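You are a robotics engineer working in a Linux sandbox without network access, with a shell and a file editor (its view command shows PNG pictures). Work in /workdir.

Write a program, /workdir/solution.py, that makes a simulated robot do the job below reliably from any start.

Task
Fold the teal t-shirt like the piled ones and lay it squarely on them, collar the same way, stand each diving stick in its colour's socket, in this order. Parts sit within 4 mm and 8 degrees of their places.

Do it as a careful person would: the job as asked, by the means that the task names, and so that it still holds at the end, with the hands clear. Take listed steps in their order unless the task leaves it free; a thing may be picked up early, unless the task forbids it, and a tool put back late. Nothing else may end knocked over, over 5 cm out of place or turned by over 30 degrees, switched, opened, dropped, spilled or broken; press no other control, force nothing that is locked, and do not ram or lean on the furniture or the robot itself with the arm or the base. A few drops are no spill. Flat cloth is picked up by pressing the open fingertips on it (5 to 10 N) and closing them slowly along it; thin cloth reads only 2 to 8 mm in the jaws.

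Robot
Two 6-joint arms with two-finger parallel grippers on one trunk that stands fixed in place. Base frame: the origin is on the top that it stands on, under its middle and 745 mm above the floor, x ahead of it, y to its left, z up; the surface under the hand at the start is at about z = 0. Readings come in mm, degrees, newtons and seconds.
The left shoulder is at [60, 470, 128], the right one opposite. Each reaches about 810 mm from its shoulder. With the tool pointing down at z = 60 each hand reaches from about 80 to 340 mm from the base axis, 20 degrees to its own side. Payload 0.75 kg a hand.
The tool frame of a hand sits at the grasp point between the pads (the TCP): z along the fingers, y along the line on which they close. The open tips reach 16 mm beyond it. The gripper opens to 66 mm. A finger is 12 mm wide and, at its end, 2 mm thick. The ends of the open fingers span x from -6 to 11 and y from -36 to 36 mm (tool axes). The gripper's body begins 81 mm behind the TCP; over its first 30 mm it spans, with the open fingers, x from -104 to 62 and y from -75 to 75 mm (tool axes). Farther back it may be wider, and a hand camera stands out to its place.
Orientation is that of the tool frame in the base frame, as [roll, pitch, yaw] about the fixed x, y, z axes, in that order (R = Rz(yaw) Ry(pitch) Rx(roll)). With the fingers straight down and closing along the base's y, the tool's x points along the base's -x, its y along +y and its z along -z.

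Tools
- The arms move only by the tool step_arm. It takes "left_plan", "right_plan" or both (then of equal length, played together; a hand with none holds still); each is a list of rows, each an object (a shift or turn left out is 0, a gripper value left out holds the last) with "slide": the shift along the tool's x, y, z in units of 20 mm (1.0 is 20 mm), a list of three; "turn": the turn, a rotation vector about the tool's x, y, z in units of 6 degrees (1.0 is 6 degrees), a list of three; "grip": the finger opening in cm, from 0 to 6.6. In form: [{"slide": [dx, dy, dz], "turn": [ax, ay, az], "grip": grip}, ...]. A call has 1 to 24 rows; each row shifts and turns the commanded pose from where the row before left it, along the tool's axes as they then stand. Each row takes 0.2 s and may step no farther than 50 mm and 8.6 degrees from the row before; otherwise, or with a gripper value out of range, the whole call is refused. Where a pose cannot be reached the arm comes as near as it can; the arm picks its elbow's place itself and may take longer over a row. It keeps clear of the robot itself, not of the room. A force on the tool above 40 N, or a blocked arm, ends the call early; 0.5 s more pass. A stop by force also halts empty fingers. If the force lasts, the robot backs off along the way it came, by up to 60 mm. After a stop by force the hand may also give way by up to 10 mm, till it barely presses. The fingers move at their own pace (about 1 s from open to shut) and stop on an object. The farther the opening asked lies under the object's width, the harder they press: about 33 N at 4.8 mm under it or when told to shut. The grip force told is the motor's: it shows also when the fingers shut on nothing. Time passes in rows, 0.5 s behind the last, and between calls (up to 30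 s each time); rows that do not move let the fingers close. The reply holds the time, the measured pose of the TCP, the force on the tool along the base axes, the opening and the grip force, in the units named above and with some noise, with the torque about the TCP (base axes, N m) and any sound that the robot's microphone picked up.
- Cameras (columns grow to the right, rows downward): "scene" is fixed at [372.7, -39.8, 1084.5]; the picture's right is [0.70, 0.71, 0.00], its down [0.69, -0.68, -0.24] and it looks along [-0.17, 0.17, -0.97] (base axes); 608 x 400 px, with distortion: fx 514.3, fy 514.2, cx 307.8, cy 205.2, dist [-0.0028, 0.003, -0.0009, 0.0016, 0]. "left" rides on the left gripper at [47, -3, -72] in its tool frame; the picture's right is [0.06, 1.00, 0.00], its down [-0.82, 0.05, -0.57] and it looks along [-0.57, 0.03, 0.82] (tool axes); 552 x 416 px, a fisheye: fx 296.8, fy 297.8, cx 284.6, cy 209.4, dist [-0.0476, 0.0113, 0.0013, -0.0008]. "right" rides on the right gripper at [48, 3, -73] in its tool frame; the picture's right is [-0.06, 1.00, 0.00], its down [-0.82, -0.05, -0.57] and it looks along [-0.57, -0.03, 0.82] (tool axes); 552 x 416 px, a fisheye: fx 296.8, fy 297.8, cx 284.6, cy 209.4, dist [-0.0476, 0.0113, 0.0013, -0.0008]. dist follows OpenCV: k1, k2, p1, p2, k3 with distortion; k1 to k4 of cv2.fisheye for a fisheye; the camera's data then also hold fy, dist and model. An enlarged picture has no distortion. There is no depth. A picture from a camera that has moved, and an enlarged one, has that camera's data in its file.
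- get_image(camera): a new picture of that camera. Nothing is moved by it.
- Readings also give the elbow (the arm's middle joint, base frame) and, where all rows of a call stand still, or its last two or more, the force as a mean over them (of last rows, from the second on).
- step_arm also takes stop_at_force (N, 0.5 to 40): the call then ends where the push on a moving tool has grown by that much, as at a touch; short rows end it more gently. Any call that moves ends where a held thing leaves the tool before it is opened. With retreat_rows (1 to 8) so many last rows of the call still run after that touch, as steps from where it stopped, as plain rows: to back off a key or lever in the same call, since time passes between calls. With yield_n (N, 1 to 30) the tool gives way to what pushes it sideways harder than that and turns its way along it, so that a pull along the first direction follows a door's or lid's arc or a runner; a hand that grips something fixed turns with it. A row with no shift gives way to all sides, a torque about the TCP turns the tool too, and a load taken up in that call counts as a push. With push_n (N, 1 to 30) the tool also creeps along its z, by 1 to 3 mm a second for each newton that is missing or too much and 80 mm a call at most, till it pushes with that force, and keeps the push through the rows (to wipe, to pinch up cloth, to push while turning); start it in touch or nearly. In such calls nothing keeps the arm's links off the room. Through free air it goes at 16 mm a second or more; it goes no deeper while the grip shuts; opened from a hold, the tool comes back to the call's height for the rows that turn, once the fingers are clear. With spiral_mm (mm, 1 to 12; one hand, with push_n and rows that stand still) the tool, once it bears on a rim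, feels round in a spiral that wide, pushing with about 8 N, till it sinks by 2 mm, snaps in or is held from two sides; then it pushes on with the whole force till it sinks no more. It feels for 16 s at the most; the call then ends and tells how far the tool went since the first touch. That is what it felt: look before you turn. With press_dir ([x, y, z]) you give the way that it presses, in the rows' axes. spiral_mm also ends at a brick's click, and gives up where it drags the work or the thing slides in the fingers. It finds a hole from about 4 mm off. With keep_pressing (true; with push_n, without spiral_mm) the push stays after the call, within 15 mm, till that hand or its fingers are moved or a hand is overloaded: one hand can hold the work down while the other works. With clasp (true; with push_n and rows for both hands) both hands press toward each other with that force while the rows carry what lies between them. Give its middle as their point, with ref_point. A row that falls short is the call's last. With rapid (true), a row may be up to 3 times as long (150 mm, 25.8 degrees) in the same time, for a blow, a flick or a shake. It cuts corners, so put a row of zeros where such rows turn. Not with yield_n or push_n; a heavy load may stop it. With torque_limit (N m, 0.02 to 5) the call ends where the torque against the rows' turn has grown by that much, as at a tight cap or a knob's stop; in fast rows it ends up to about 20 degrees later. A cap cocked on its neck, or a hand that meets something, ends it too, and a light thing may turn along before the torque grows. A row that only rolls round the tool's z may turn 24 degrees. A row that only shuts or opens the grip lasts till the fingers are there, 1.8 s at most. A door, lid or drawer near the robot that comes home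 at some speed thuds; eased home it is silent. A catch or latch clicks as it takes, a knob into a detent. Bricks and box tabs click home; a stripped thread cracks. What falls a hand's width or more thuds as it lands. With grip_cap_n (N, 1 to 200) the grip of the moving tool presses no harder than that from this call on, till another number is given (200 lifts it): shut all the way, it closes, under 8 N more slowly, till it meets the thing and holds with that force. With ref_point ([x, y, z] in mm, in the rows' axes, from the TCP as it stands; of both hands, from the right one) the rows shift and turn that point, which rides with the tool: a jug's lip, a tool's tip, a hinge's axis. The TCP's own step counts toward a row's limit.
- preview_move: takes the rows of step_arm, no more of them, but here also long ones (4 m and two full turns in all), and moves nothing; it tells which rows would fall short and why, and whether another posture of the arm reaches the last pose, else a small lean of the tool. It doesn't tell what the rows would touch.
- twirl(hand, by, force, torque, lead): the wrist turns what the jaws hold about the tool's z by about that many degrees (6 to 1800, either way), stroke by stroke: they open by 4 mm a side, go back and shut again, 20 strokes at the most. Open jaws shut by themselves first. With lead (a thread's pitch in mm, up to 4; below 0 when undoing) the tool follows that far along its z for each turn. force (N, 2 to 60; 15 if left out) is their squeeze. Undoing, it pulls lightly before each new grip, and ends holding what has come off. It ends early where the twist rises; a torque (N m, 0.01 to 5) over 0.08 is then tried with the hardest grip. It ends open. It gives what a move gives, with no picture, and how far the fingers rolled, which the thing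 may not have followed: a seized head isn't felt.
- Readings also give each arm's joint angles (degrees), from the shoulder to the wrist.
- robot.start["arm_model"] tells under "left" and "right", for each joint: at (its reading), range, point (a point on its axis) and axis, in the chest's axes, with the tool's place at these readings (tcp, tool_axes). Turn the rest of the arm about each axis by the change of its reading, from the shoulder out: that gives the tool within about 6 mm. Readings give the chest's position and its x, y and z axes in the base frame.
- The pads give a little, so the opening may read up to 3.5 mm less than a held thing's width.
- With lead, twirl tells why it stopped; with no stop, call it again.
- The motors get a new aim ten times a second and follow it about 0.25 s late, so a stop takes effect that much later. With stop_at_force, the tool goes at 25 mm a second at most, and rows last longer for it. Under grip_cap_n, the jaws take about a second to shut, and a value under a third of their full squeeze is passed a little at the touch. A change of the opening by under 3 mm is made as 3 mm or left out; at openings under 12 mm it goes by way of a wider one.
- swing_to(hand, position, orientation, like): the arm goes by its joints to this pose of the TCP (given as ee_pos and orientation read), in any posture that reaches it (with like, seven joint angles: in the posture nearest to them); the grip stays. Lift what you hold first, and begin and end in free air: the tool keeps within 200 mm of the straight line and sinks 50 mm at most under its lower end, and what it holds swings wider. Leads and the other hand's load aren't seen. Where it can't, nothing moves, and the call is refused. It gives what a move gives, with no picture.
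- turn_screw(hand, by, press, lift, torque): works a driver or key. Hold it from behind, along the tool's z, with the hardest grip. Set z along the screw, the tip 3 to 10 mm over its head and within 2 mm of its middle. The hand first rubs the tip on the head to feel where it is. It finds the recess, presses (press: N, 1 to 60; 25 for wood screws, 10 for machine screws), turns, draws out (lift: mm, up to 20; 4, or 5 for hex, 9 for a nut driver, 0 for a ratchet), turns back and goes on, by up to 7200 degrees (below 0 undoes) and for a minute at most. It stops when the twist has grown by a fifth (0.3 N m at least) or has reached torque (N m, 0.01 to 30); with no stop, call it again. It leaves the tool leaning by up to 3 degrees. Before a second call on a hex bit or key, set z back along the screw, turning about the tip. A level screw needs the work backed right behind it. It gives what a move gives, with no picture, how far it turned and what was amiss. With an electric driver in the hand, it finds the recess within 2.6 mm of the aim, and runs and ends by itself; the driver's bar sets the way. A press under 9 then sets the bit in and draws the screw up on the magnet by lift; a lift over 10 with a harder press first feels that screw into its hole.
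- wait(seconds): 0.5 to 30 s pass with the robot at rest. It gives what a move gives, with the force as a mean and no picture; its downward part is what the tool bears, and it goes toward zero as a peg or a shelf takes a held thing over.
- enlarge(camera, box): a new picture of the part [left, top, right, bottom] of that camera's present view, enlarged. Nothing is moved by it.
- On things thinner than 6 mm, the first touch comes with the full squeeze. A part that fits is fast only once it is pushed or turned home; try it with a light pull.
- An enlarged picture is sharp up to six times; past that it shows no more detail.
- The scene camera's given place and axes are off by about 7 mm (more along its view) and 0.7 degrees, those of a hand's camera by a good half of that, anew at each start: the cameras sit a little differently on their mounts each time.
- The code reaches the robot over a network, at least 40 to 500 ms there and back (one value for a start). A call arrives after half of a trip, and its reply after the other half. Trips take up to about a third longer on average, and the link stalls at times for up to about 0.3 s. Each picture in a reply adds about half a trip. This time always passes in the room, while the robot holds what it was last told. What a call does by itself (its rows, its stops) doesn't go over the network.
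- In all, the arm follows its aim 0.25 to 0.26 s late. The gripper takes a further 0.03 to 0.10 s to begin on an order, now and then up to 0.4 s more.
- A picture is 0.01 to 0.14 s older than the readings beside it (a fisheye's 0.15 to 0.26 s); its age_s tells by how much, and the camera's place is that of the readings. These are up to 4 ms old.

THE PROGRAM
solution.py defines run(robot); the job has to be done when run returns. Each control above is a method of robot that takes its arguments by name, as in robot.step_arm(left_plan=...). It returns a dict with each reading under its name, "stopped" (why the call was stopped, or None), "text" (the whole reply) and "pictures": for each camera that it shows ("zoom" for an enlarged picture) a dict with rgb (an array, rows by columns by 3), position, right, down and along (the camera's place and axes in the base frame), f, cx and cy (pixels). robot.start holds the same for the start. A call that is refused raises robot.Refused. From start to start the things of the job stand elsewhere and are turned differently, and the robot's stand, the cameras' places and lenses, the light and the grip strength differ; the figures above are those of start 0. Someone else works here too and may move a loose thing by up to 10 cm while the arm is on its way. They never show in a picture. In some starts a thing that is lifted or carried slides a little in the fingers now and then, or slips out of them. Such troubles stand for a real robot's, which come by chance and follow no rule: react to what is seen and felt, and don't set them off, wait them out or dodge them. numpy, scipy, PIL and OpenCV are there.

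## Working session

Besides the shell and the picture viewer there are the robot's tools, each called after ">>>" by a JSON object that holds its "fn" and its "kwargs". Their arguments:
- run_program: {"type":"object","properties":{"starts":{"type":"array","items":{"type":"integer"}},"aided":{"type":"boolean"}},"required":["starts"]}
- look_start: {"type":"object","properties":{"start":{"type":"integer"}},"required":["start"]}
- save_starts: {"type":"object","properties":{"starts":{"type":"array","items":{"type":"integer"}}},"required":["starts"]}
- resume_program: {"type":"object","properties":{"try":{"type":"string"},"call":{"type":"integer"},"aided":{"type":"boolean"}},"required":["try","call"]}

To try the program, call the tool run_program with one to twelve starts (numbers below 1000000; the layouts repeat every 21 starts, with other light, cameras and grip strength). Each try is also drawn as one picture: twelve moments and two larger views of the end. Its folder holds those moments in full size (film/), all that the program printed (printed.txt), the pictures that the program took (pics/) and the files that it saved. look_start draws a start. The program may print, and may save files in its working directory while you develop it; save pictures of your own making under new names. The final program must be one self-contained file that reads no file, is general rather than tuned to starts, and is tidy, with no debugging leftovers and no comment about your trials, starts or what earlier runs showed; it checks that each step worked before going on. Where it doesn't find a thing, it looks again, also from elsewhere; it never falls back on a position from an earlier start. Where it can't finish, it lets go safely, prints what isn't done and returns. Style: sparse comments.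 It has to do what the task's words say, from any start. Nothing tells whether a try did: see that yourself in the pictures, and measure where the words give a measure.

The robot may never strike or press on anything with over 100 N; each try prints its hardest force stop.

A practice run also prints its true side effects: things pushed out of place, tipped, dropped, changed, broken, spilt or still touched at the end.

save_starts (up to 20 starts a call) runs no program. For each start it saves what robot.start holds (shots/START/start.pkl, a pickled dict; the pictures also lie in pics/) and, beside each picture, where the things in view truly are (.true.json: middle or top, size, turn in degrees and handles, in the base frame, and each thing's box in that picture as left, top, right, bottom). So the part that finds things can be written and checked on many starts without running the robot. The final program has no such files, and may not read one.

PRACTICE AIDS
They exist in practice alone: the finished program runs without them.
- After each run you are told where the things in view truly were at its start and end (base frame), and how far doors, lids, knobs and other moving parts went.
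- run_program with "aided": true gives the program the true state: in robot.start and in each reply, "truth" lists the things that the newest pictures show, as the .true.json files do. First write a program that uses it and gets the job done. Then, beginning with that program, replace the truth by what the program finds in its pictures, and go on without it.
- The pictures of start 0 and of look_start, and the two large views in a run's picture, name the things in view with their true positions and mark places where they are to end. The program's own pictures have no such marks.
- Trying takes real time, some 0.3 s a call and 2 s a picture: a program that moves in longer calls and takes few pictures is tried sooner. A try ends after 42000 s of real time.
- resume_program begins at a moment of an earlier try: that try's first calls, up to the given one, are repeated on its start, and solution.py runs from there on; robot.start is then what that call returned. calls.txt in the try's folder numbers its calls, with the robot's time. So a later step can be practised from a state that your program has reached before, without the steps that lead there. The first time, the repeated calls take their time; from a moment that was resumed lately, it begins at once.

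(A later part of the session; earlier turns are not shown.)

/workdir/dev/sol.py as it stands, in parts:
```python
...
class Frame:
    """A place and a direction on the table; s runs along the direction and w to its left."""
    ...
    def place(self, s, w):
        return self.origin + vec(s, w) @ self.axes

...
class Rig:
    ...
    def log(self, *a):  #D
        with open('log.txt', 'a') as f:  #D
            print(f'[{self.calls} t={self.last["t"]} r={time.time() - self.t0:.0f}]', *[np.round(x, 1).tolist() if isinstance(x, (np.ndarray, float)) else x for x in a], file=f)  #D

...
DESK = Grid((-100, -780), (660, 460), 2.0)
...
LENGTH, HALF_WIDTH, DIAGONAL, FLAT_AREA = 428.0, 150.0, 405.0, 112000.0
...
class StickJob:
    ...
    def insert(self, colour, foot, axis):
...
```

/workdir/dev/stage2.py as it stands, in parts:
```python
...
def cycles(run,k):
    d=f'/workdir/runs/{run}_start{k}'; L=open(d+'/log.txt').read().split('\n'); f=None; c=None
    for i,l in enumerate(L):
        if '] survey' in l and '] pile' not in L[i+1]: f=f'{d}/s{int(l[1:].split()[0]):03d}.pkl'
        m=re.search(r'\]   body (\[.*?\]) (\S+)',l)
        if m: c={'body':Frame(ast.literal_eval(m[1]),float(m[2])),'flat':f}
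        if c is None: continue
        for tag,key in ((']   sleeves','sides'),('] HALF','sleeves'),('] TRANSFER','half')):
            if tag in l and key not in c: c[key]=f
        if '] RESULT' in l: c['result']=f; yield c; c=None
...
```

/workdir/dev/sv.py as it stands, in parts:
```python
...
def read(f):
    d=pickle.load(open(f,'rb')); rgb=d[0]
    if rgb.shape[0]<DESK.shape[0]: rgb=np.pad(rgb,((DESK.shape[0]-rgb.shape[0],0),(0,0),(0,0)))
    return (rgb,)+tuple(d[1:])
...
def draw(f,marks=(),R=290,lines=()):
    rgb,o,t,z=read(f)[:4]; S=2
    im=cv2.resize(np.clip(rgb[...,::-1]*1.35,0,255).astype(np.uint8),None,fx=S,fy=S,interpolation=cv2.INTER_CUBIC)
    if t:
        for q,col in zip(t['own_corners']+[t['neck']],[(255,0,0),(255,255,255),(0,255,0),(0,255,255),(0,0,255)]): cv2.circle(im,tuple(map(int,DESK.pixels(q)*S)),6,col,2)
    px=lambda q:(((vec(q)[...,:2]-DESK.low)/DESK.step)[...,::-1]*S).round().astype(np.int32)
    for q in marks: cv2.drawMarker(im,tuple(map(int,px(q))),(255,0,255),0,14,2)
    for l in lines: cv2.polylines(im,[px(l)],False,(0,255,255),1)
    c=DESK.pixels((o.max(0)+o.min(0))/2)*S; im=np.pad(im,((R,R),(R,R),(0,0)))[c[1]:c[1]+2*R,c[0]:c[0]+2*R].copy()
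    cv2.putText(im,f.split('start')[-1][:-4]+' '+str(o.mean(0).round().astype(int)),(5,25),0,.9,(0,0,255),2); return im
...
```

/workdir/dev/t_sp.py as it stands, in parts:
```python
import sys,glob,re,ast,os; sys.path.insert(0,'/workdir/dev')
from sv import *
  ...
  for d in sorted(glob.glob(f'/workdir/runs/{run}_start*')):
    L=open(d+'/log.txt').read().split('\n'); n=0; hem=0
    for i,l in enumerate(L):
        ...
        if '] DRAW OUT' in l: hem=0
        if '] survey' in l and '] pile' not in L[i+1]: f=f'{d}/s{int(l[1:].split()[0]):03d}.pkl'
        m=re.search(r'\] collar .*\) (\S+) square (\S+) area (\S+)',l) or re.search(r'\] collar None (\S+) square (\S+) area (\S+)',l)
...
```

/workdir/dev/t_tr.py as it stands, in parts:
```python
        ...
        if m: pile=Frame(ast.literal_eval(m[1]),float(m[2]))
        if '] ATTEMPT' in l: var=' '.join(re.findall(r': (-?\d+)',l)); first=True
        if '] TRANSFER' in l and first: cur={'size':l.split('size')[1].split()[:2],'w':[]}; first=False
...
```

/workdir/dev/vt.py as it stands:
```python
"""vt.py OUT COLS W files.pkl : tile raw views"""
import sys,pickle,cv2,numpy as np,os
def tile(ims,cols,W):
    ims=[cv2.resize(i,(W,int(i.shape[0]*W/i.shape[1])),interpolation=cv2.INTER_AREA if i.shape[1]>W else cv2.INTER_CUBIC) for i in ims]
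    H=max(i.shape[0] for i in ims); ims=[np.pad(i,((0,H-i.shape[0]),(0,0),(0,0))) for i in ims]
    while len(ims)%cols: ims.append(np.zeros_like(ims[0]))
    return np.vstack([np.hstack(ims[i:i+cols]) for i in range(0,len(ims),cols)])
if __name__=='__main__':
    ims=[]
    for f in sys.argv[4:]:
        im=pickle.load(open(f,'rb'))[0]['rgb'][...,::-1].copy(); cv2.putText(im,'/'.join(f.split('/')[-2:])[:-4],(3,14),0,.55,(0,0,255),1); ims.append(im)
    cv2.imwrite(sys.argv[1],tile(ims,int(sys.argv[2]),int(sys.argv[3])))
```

View /tmp/a.png

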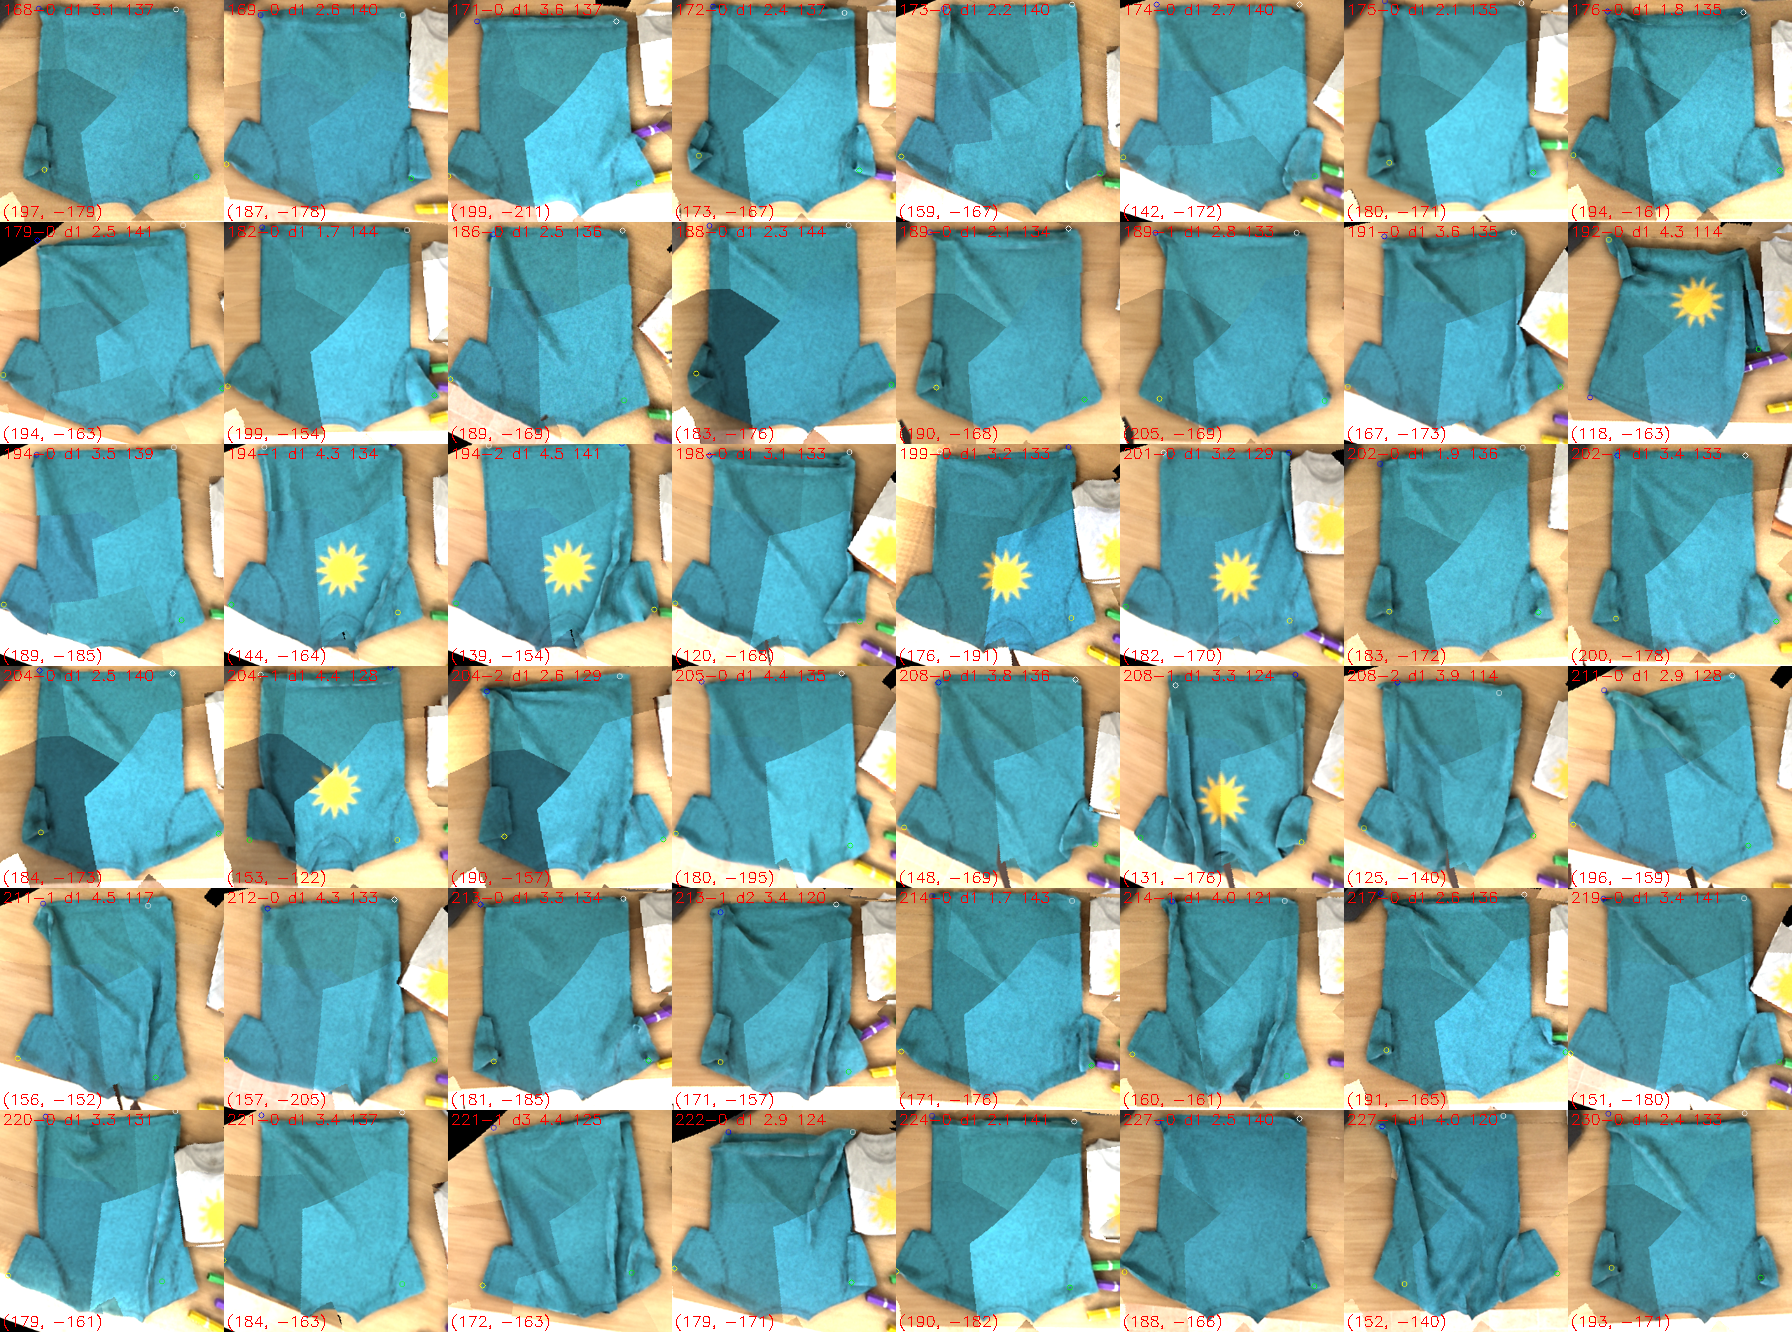

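```bash
cd /workdir/dev
cat > t_rd.py <<'E'
import sys,glob,re,ast,os; sys.path.insert(0,'/workdir/dev')
from sv import *
def crop(f,marks,label):
    rgb,o,t,z=read(f)[:4]; c=(o.max(0)+o.min(0))/2; k=1.3
    g=np.stack(np.meshgrid(np.arange(-290,290,k),np.arange(-290,290,k),indexing='ij'),-1)
    px=((c+g-DESK.low)/2).astype(np.float32)
    im=(cv2.remap(rgb,px[...,::-1].copy(),None,cv2.INTER_CUBIC)[...,::-1]*1.5).clip(0,255).astype(np.uint8).copy()
    P=lambda q:(int((q[1]-c[1]+290)/k),int((q[0]-c[0]+290)/k))
    for q,col in zip(t['own_corners']+[t['neck']],[(255,0,0),(255,255,255),(0,255,0),(0,255,255),(255,0,255)]): cv2.circle(im,P(q),5,col,2)
    for q in marks: cv2.drawMarker(im,P(q),(0,0,255),cv2.MARKER_CROSS,12,2)
    cv2.putText(im,label,(2,16),0,.6,(0,0,255),2); return im
rows=[]
for a in sys.argv[1:]:
    run,k,att=a.split(':'); d=f'/workdir/runs/{run}_start{k}'; L=open(d+'/log.txt').read().split('\n'); on=False; ims=[]
    for i,l in enumerate(L):
        if '] ATTEMPT' in l: on=l.endswith(att)
        if '] survey' in l and '] pile' not in L[i+1]: f=f'{d}/s{int(l[1:].split()[0]):03d}.pkl'
        m=re.search(r'\] (DIAGONAL|HEM|FOLD 1) ',l)
        if on and m:
            sh=[]
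            for x in L[i:i+16]:
                if 'carried' in x: break
                y=re.search(r'shut.*? [lr]:(\[.*?\]).* w(\S+)',x)
                if y: sh.append((ast.literal_eval(y[1]),y[2]))
            ims.append(crop(f,[s[0] for s in sh] if m[1]!='FOLD 1' else [],f'{k} {m[1]} '+' '.join(s[1] for s in sh)))
            if m[1]=='FOLD 1': on=False
    ims=ims[:4]; rows.append(np.hstack(ims+[ims[0]*0]*(4-len(ims))))
cv2.imwrite('/tmp/a.png',np.vstack(rows))
E
python t_rd.py 024:211:1 024:214:1 024:227:1 023:189:1 024:214:0
```

```text
Traceback (most recent call last):
  File "/workdir/dev/t_rd.py", line 27, in <module>
    ims=ims[:4]; rows.append(np.hstack(ims+[ims[0]*0]*(4-len(ims))))
                                            ~~~^^^
IndexError: list index out of range
```

View /tmp/a.png

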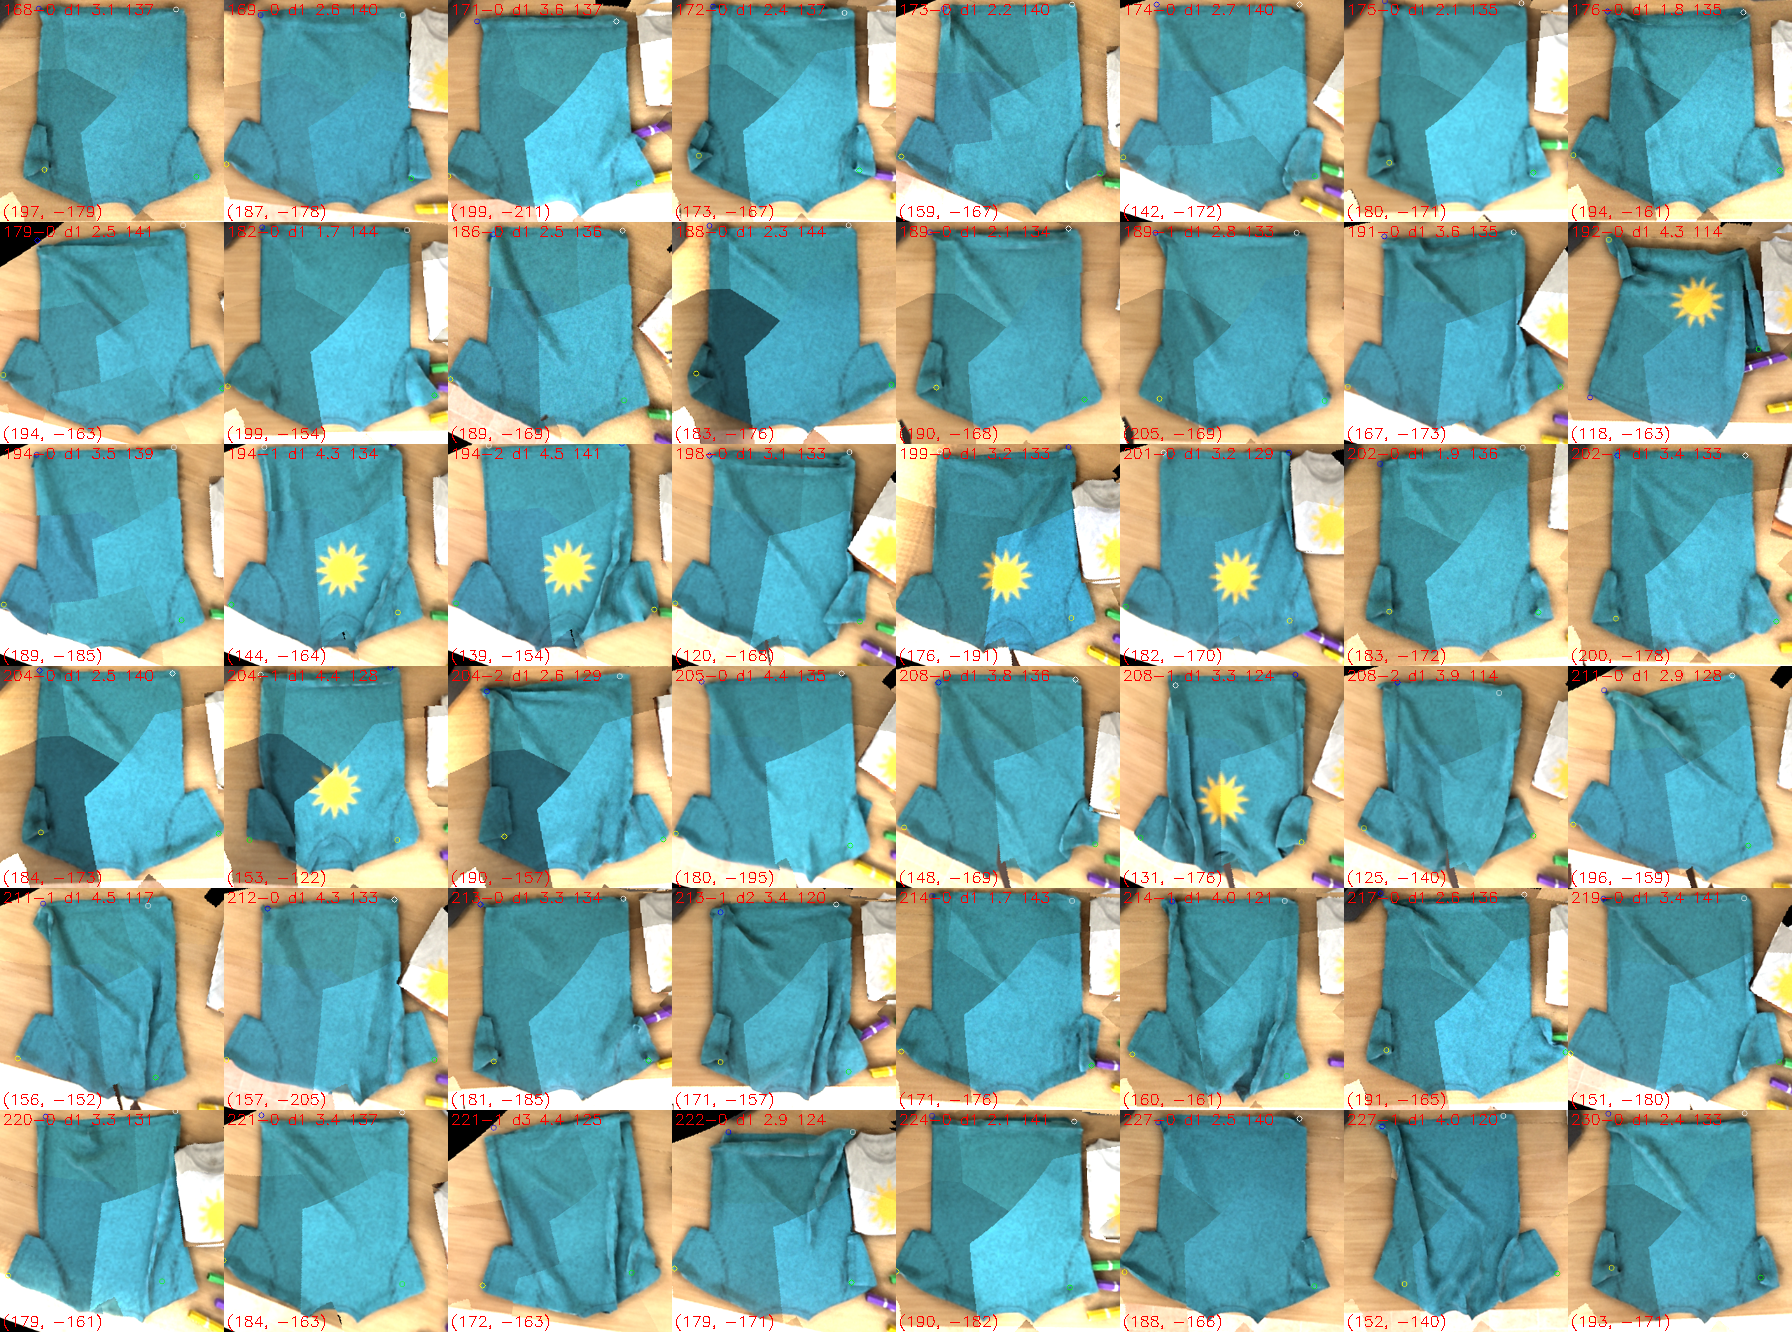

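```bash
cd /workdir/dev; sed -i "s/if '] ATTEMPT' in l: on=l.endswith(att)/if '] ATTEMPT' in l: on=l.split('ATTEMPT')[1].split()[0]==att/" t_rd.py; grep -h ATTEMPT ../runs/023_start189/log.txt | cut -c1-120; python t_rd.py 024:211:1 024:214:1 024:227:1 024:217:1 024:214:0 && echo ok
```

```text
[47 t=73.9 r=213] ATTEMPT 0 {'line': 62, 'sleeve': 68, 'back': -35, 'over': 50, 'lean': 35, 'lip': 0, 'apart': 66}
[208 t=372.3 r=4690] ATTEMPT 1 {'line': 68, 'sleeve': 68, 'back': -20, 'over': 50, 'lean': 35, 'lip': 0, 'apart': 66}
ok
```

View /tmp/a.png

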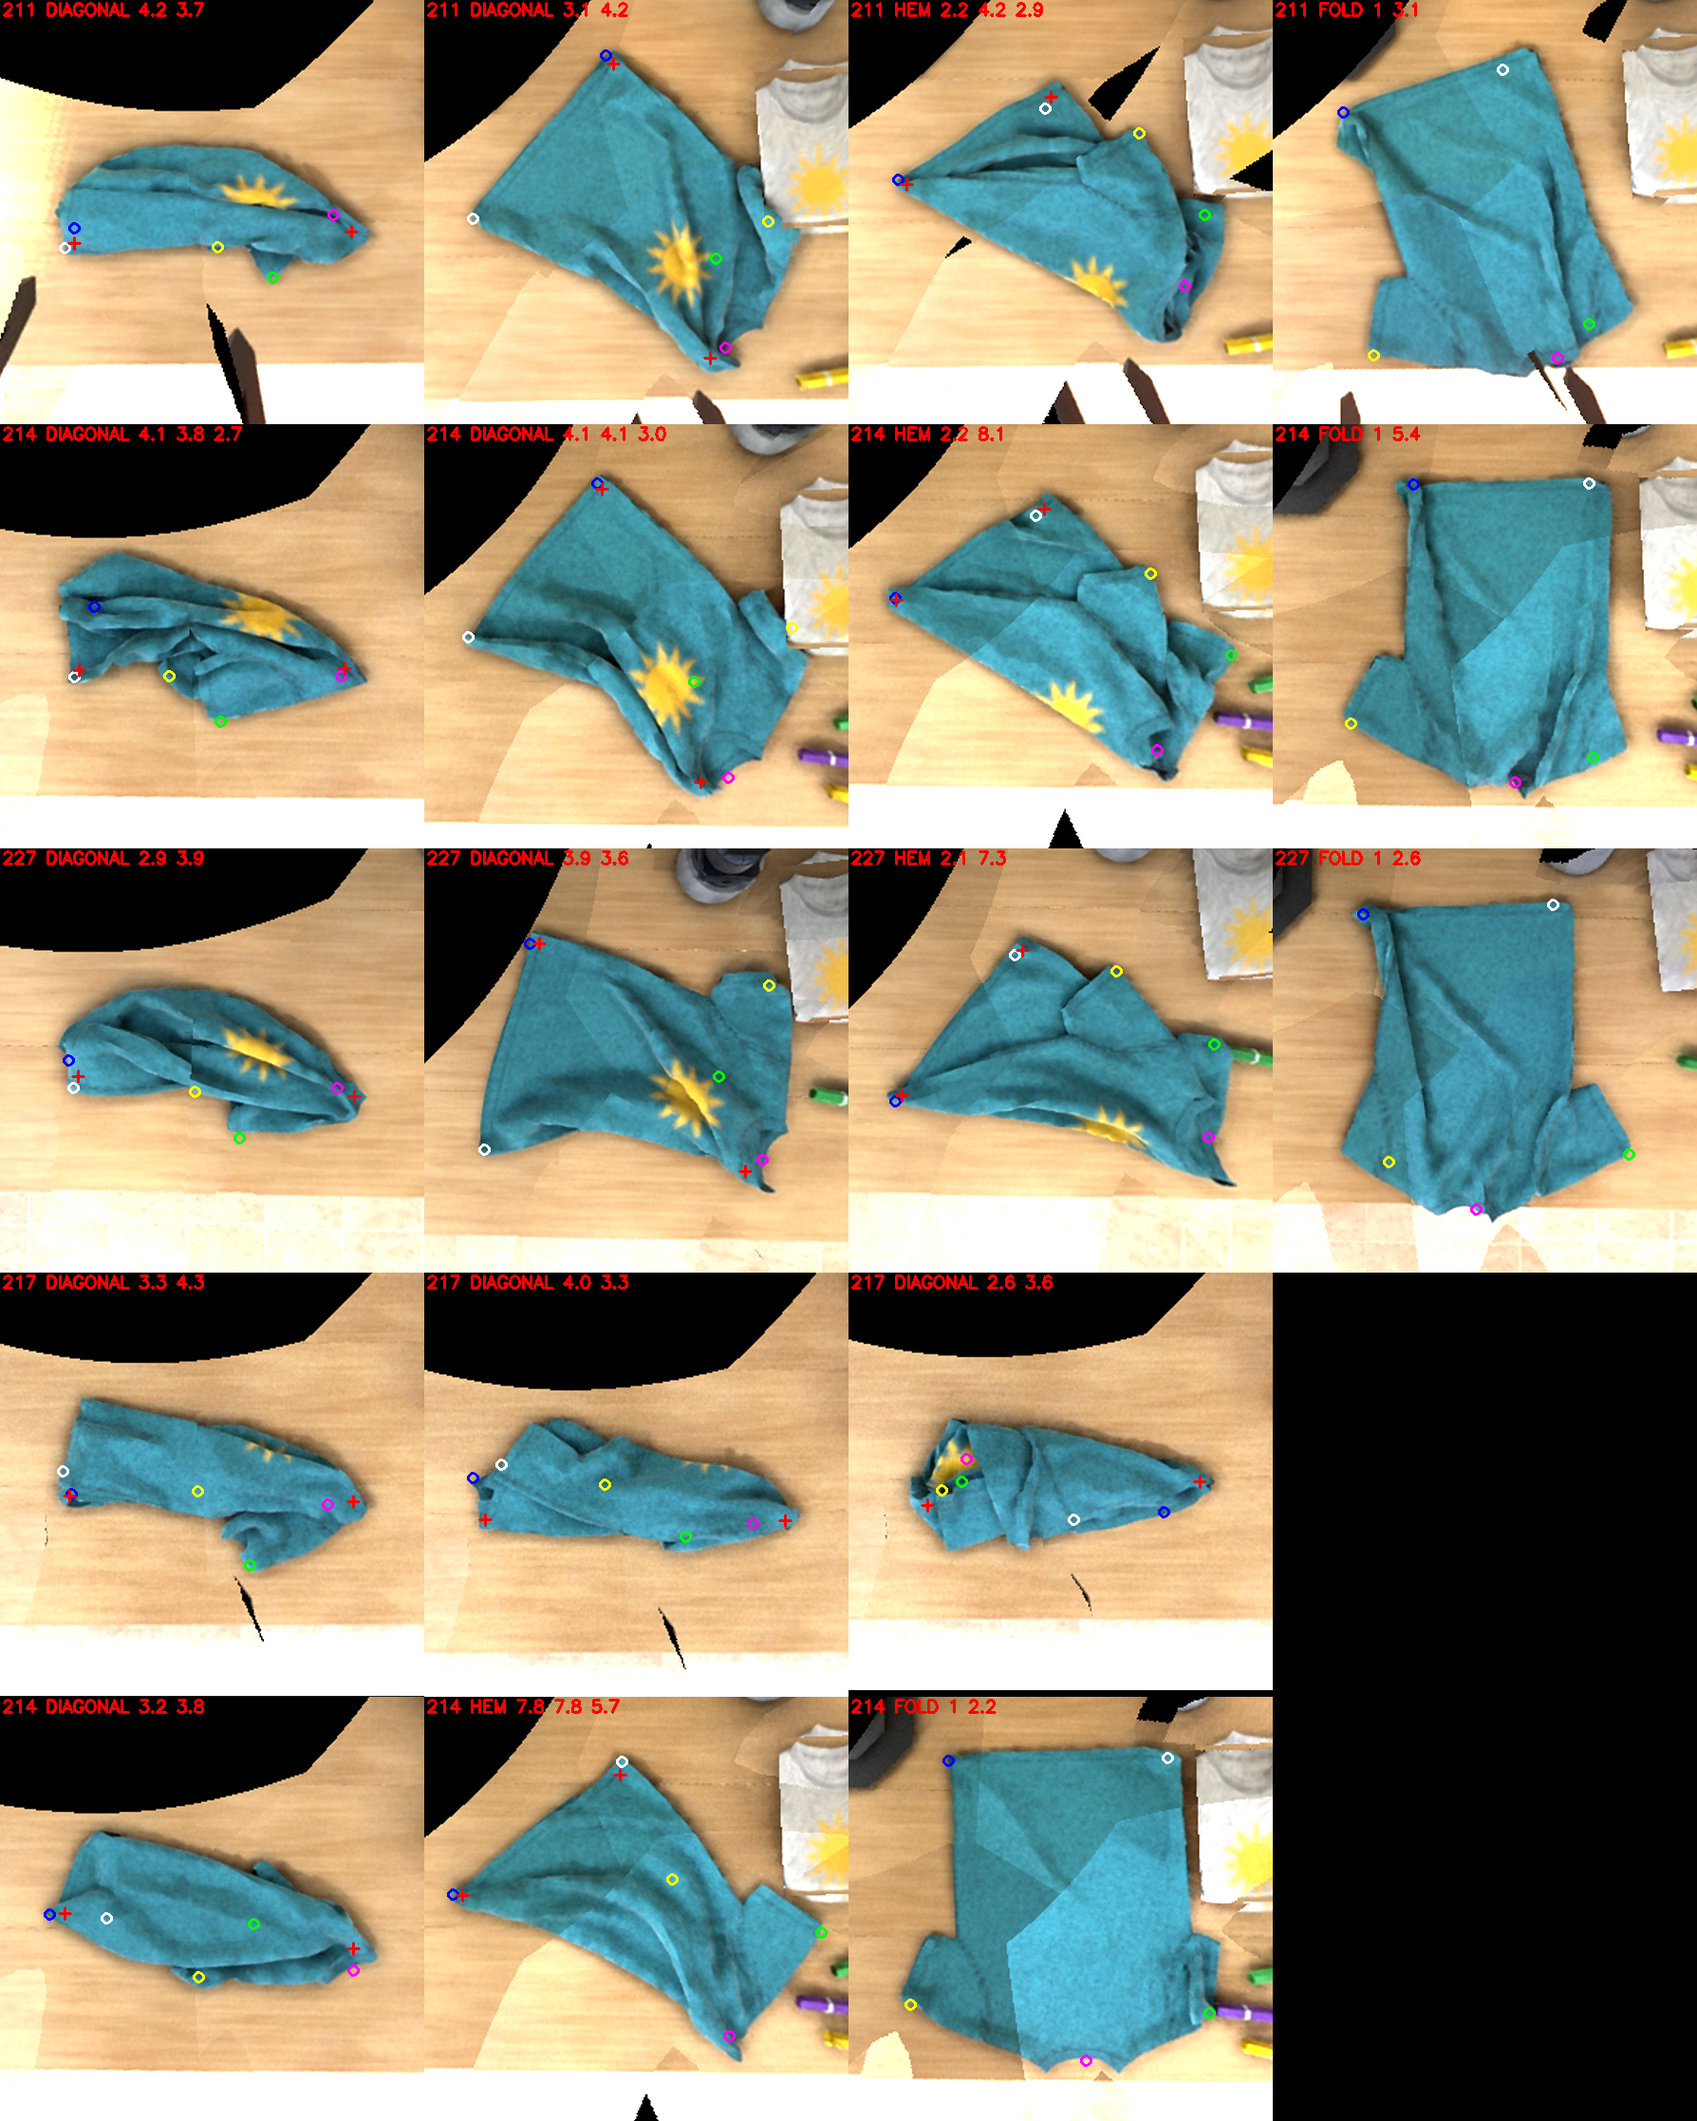

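```bash
cd /workdir/dev; python t_rd.py 023:189:1 023:202:1 023:194:1 023:204:1 024:224:1 && echo ok; grep -n -A4 "def neck_point" src_023/e_shirt.py; grep -n "NECK_POINT" src_023/e_shirt.py src/c_sight.py| cut -c1-200; for k in 211 212 213 214 217 219 220 221 222 224 227 230; do echo $k $(grep -oE "ATTEMPT [0-9]|DRAW OUT|DIAGONAL|SWAP|HEM |FETCH|NEARER|RESULT" ../runs/024_start$k/log.txt | tr '\n' ' '); done; sed -n '/^def find_hem/,/^def find_collar/p' src/c_sight.py
```

```text
ok
117:    def neck_point(self, collar):
118-        """The point of the neck from which the shirt comes to lie on its front."""
119-        self.draws = 0
120-        return collar.place(0, -NECK_POINT if face_up(self.shirt) else NECK_POINT)
121-
src_023/e_shirt.py:120:        return collar.place(0, -NECK_POINT if face_up(self.shirt) else NECK_POINT)
src/c_sight.py:8:NECK_DEPTH, NECK_POINT = 17.0, 49.0
211 ATTEMPT 0 DRAW OUT DIAGONAL HEM RESULT ATTEMPT 1 DRAW OUT DIAGONAL SWAP DIAGONAL HEM RESULT
212 ATTEMPT 0 DRAW OUT DIAGONAL FETCH HEM NEARER NEARER NEARER NEARER RESULT
213 ATTEMPT 0 DRAW OUT DIAGONAL HEM ATTEMPT 1 DRAW OUT DIAGONAL DRAW OUT DIAGONAL HEM HEM RESULT
214 ATTEMPT 0 DRAW OUT DIAGONAL HEM RESULT ATTEMPT 1 DRAW OUT DIAGONAL SWAP DIAGONAL HEM RESULT
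217 ATTEMPT 0 DRAW OUT DIAGONAL HEM RESULT ATTEMPT 1 DRAW OUT DIAGONAL DRAW OUT DIAGONAL DRAW OUT DIAGONAL
219 ATTEMPT 0 DRAW OUT DIAGONAL HEM NEARER NEARER RESULT
220 ATTEMPT 0 DRAW OUT DIAGONAL FETCH HEM NEARER NEARER NEARER RESULT
221 ATTEMPT 0 DRAW OUT DIAGONAL HEM RESULT ATTEMPT 1 DRAW OUT DIAGONAL SWAP DIAGONAL HEM HEM HEM RESULT
222 ATTEMPT 0 DRAW OUT DIAGONAL FETCH HEM NEARER NEARER RESULT
224 ATTEMPT 0 DRAW OUT DIAGONAL HEM RESULT ATTEMPT 1 DRAW OUT DIAGONAL DRAW OUT DIAGONAL DRAW OUT DIAGONAL
227 ATTEMPT 0 DRAW OUT DIAGONAL HEM RESULT ATTEMPT 1 DRAW OUT DIAGONAL SWAP DIAGONAL HEM RESULT
230 ATTEMPT 0 DRAW OUT DIAGONAL HEM RESULT ATTEMPT 1 DRAW OUT DRAW OUT DIAGONAL DRAW OUT DIAGONAL SWAP DIAGONAL HEM
def find_hem(shirt, near, slack):
    """The hem's left and right corner: the ends of a long straight edge.

    The frame near tells, within slack, where the right corner is and which way the shirt runs from there.
    """
    best, hem = np.inf, None
    for (i, first), (j, second) in itertools.permutations(shirt.corners(), 2):
        edge = shirt.stretch(i, j)
        chord = edge[-1] - edge[0]
        bend = np.abs((edge - edge[0]) @ left_of(unit(chord))).max()
        skew, off = abs(wrap(heading(chord) + 90 - near.angle)), norm(edge[-1] - near.origin)
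        if 245 < norm(chord) < 328 and bend < 12 + slack / 4 and skew < 12 + slack / 4 and off < slack and shirt.area > 60000:
            cost = off / 60 + (first + second) * 6 + bend / 30 + skew / 40 + abs(norm(chord) - 295) / 40
            if cost < best:
                best, hem = cost, (edge[0], edge[-1])
    return hem


def find_collar(shirt, span, limit, near=None, radius=0.0, turn=0.0):
```

View /tmp/a.png

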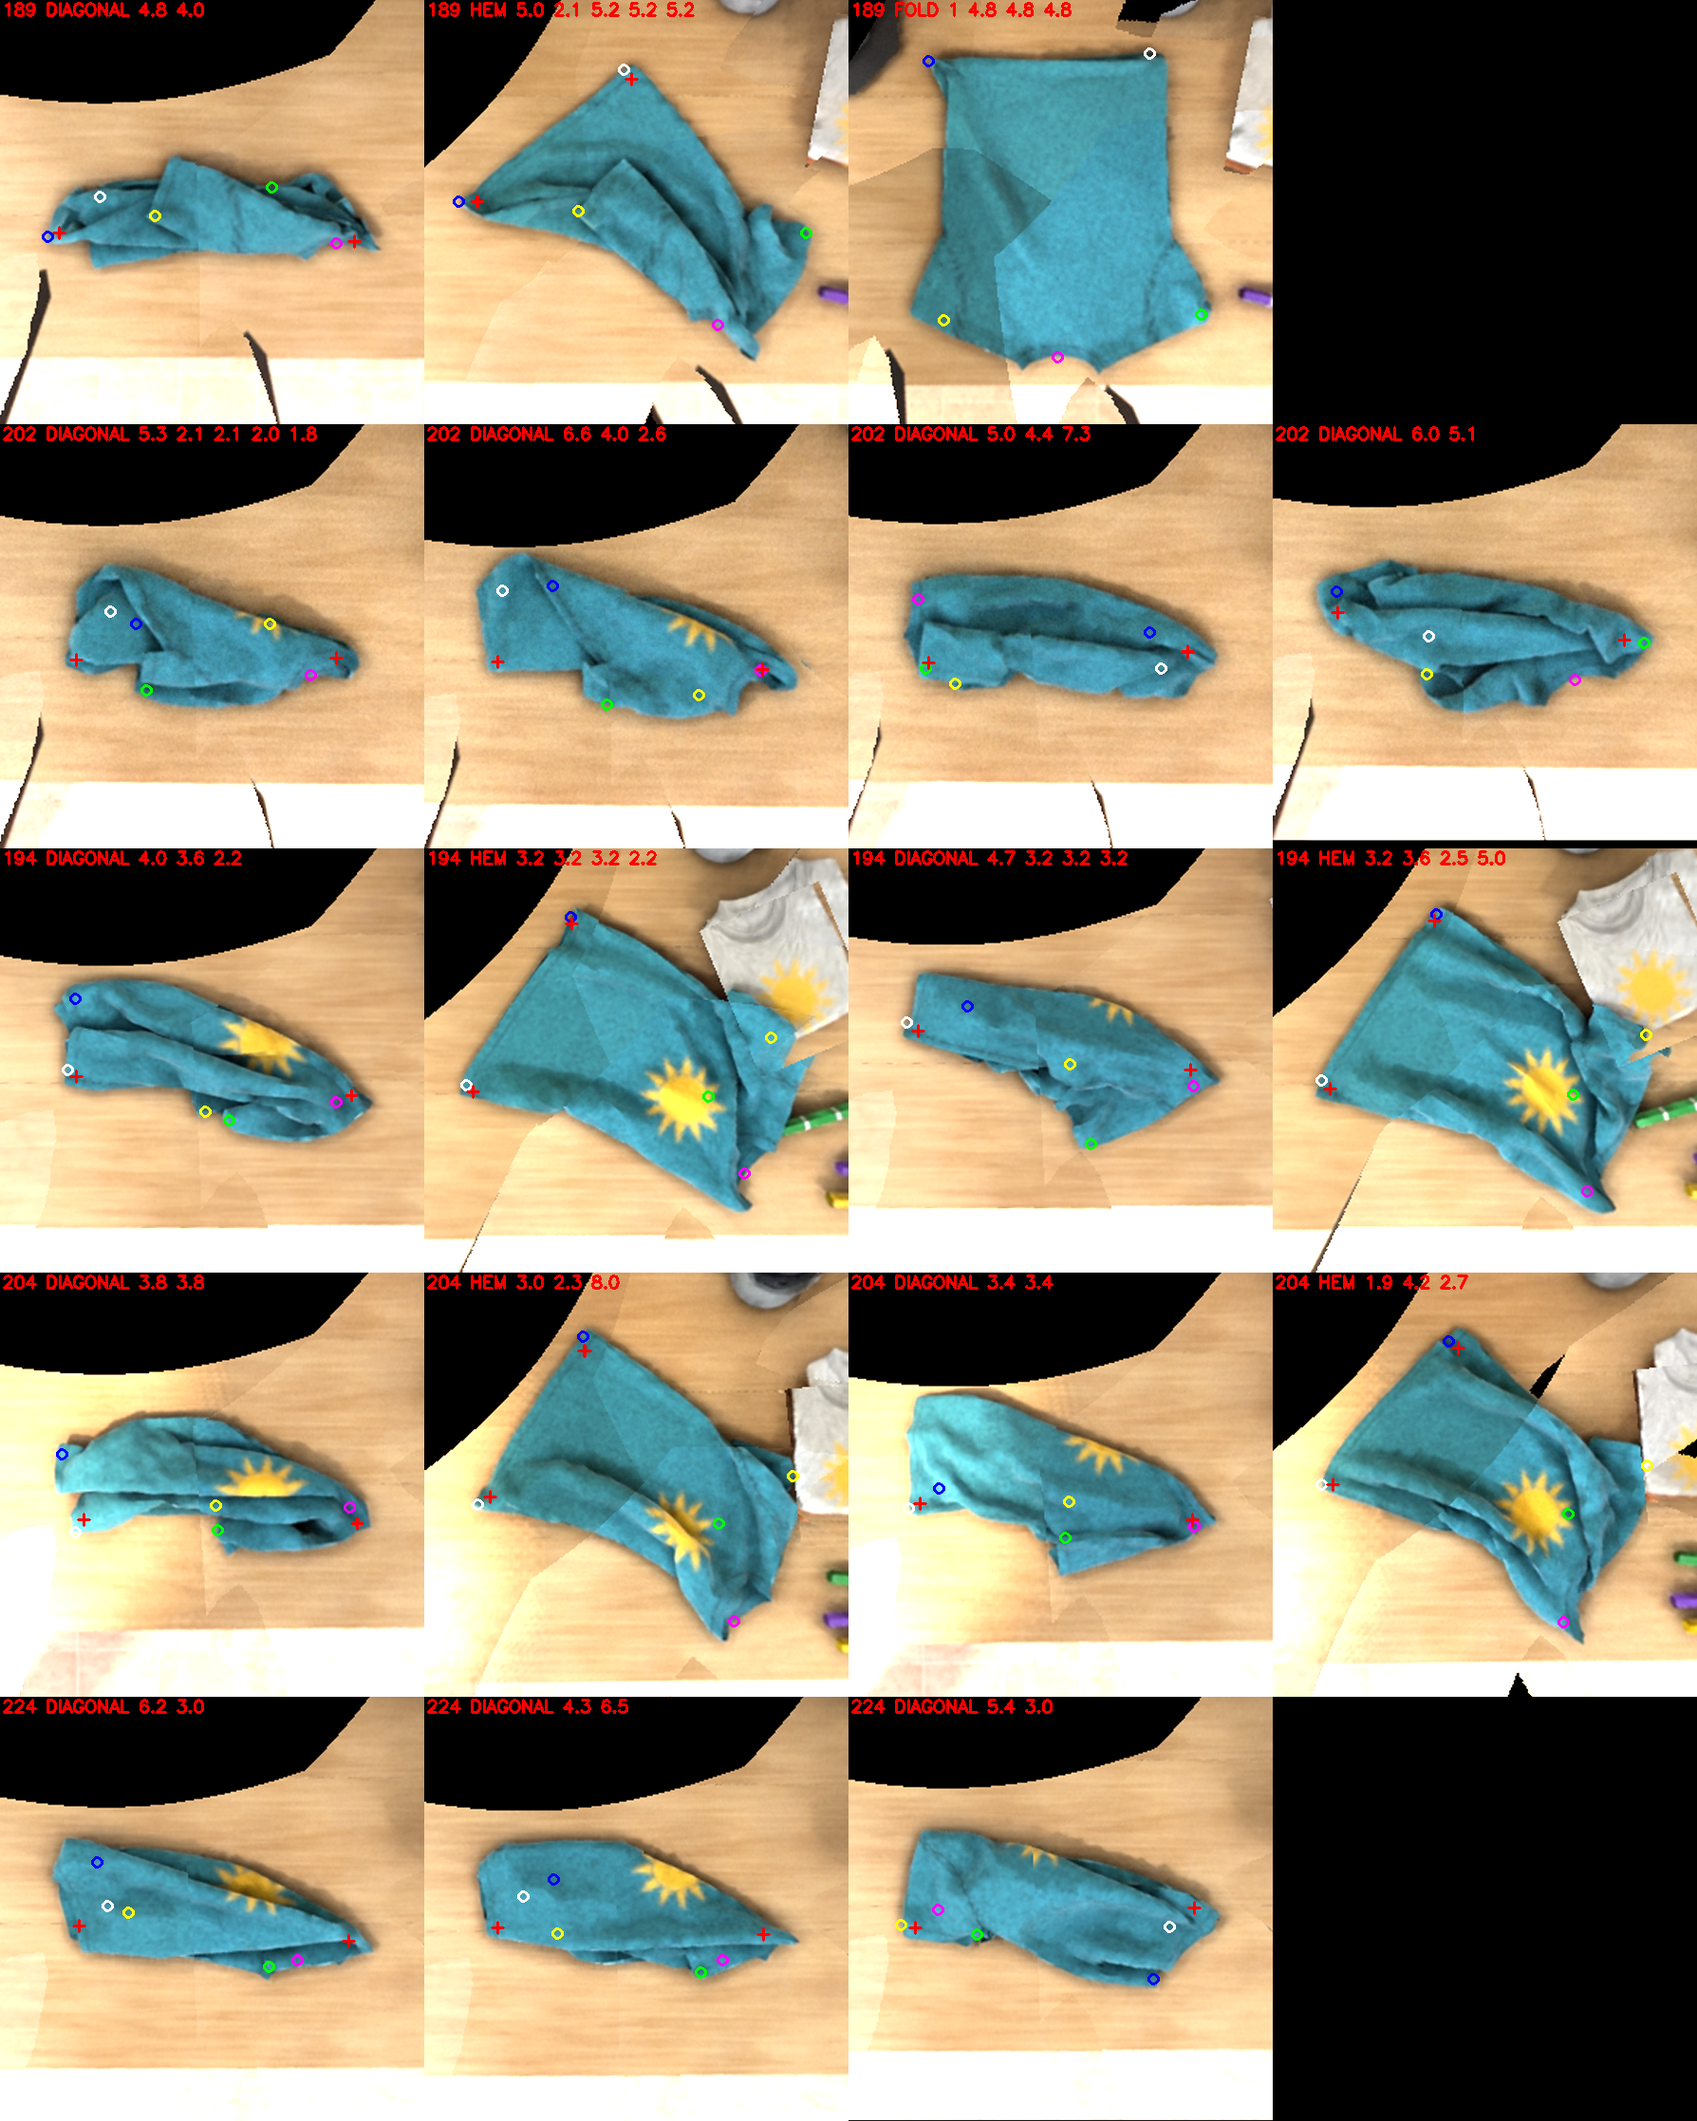

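```bash
cd /workdir/dev; for d in ../runs/02[34]_*; do awk '/ATTEMPT 1/{f=1} f&&/DRAW OUT/{print FILENAME, $0; exit}' $d/log.txt | sed -E 's/\.\.\/runs\///; s/\/log.txt//; s/\[[0-9]+ t=[^]]*\]//' | cut -c1-150; done; grep -h "DRAW OUT" ../runs/024_*/log.txt | head -3 | cut -c1-150; sed -n '/^def aim/,/^def /p;/^def face_up/,/^def /p' src/a_core.py src/c_sight.py; sed -n '/    def move/,/    def settle/p' src/a_core.py | grep -v "#D"; grep -n -B3 -A3 "flip" src_023/e_shirt.py | cut -c1-170
```

```text
023_start189  DRAW OUT left [92.3, 279.5] 132.5 lead [74.7, 263.2] collar 3.0456603 [0, 0]
023_start191  DRAW OUT right [319.3, -156.4] -48.8 lead None collar 4.395699 [0, 0]
023_start194  DRAW OUT right [97.2, 68.4] -172.3 lead [96.6, 50.8] collar 3.5763016 [1, 0]
023_start198  DRAW OUT right [299.6, -148.2] -55.5 lead None collar 3.9438128 [0, 0]
023_start202  DRAW OUT right [97.0, 91.0] -155.1 lead [90.3, 103.9] collar 2.4629393 [3, 3]
023_start204  DRAW OUT right [130.3, 141.0] 173.1 lead [126.4, 134.8] collar 3.2904837 [2, 2]
023_start205  DRAW OUT right [162.2, -55.3] -132.8 lead [144.4, -36.3] collar 2.485161 [0, 0]
023_start208  DRAW OUT right [100.6, 39.9] 168.3 lead [99.4, 27.3] collar 2.7371716 [0, 0]
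024_start211  DRAW OUT right [89.7, 83.1] 162.8 lead [85.8, 76.6] collar 3.5706692 [0, 0]
024_start213  DRAW OUT right [533.5, -172.5] 7.9 lead [520.6, -183.7] collar 3.8110547 [0, 0]
024_start214  DRAW OUT right [101.3, 173.3] 150.5 lead [95.1, 165.8] collar 2.9567676 [1, 1]
024_start217  DRAW OUT right [148.5, 141.7] 148.7 lead [137.9, 123.0] collar 2.9303389 [1, 1]
024_start221  DRAW OUT right [141.5, 112.8] -163.4 lead [142.0, 104.3] collar 2.9215984 [4, 1]
024_start224  DRAW OUT right [139.5, 104.3] 171.5 lead [143.8, 132.7] collar 3.4762406 [1, 1]
024_start227  DRAW OUT right [-20.7, 226.1] 163.5 lead [-4.4, 193.0] collar 3.6570675 [6, 140]
024_start230  DRAW OUT right [84.0, 259.4] 168.6 lead [79.4, 245.6] collar 3.009525 [9, 144]
[43 t=71.5 r=295] DRAW OUT right [375.0, -350.5] -44.0 lead None collar 3.1860025 [0, 0]
[189 t=335.6 r=6328] DRAW OUT right [89.7, 83.1] 162.8 lead [85.8, 76.6] collar 3.5706692 [0, 0]
[43 t=76.3 r=302] DRAW OUT right [396.4, -524.9] -66.9 lead None collar 3.4351501 [0, 0]
def aim(azimuth, dip, roll=0.0):
    """Tool frame pointing to an azimuth and below level; at roll 0 the camera is underneath."""
    return spin("z", azimuth) @ spin("y", dip) @ spin("x", roll) @ TOOL


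def blend(a, b, t):
def face_up(shirt):
    return (coloured(shirt.rgb, "yellow") & (shirt.depths > 12)).sum() * DESK.step ** 2 > 1500


def creases(shirt, sun, frame):
    def move(self, left=None, right=None, stride=47, rest=0):
        """Take the hands, in step, through their waypoints (place, frame[, opening]); tells whether they got there."""
        ways = {h: w if isinstance(w, list) else [w] for h, w in (("left", left), ("right", right)) if w is not None}
        if not ways:
            return True
        for hand in ways:
            self.unlock(hand)
        start, tracks, openings, share = {h: self.read_pose(h) for h in ways}, {}, {}, np.linspace(0, 1, 25)[1:]
        for hand, points in ways.items():
            arm, q, track = self.arms[hand], self.joints(hand), [start[hand]]
            for point in points:
                end, goal = arm.nearest(point[:2], q)
                path, q = arm.route(q, track[-1], arm.shifted(end, goal, -arm.error[:6]))
                track += [along_path(track[-1:] + path, t) for t in share]
            tracks[hand], openings[hand] = track, [point[2:] for point in points]
        cost = np.max([[max(norm(a[0] - b[0]) / stride, norm(turn_between(a[1], b[1])) / 8.0, 1e-5)
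                        for a, b in zip(track, track[1:])] for track in tracks.values()], 0)
        spent = np.r_[0, np.cumsum(cost)]
        times = np.interp(np.linspace(0, spent[-1], int(spent[-1]) + 2)[1:], spent, np.linspace(0, 1, len(spent)))
        plans = {}
        for hand, track in tracks.items():
            poses = [start[hand]] + [along_path(track, t) for t in times]
            plans[hand] = [row(a[1].T @ (b[0] - a[0]), turn_between(a[1], b[1]),
                               *openings[hand][int(t * len(openings[hand]) - 1e-6)])
                           for a, b, t in zip(poses, poses[1:], times)] + [row()] * rest
        for i in range(0, len(times) + rest, 24):
            done, t = self.step({hand: rows[i:i + 24] for hand, rows in plans.items()}), times[min(i + 23, len(times) - 1)]
            if not done or any(norm(self.read_pose(h)[0] - along_path(track, t)[0]) > 55 for h, track in tracks.items()):
                return False
        return True

    def unlock(self, hand):
        """An elbow that has snapped straight only comes free in a move by the joints."""
        arm, q = self.arms[hand], self.joints(hand)
        if q[2] < arm.BEND - 3:
            q[1:3] = q[1] - 35, 55
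            place, frame = arm.forward(q)
            self.last = self.robot.swing_to(hand=hand, position=place.tolist(), like=np.insert(q, 2, 0).tolist(),
                                            orientation=Rotation.from_matrix(frame).as_euler("xyz", True).tolist())

    def settle(self, tolerance, tries, **goals):
136-        spot = hands.spot(shirt, peak, depth)
137-        hand = "right" if hands.gets_at("right", spot, out + 90) or not hands.gets_at("left", spot, out + 90) else "left"
138-        if depth == 12 and int(os.getcwd().split('start')[-1]) % 21 in (0, 3): hand = 'left'  #D
139:        options = [hands.attitudes(hand, [spot + UP * 6], [out + flip]) for flip in (0, 180)]
140-        frame = options[int(options[0][0] > options[1][0] + 8)][1][0]
141-        self.rig.log('DRAW OUT', hand, peak, out, 'lead', lead, 'collar', find_collar.best, [round(o[0]) for o in options])  #D
142-        hands.pinch(shirt, {hand: (peak, out + 90)}, {hand: frame}, opening, depth)
```

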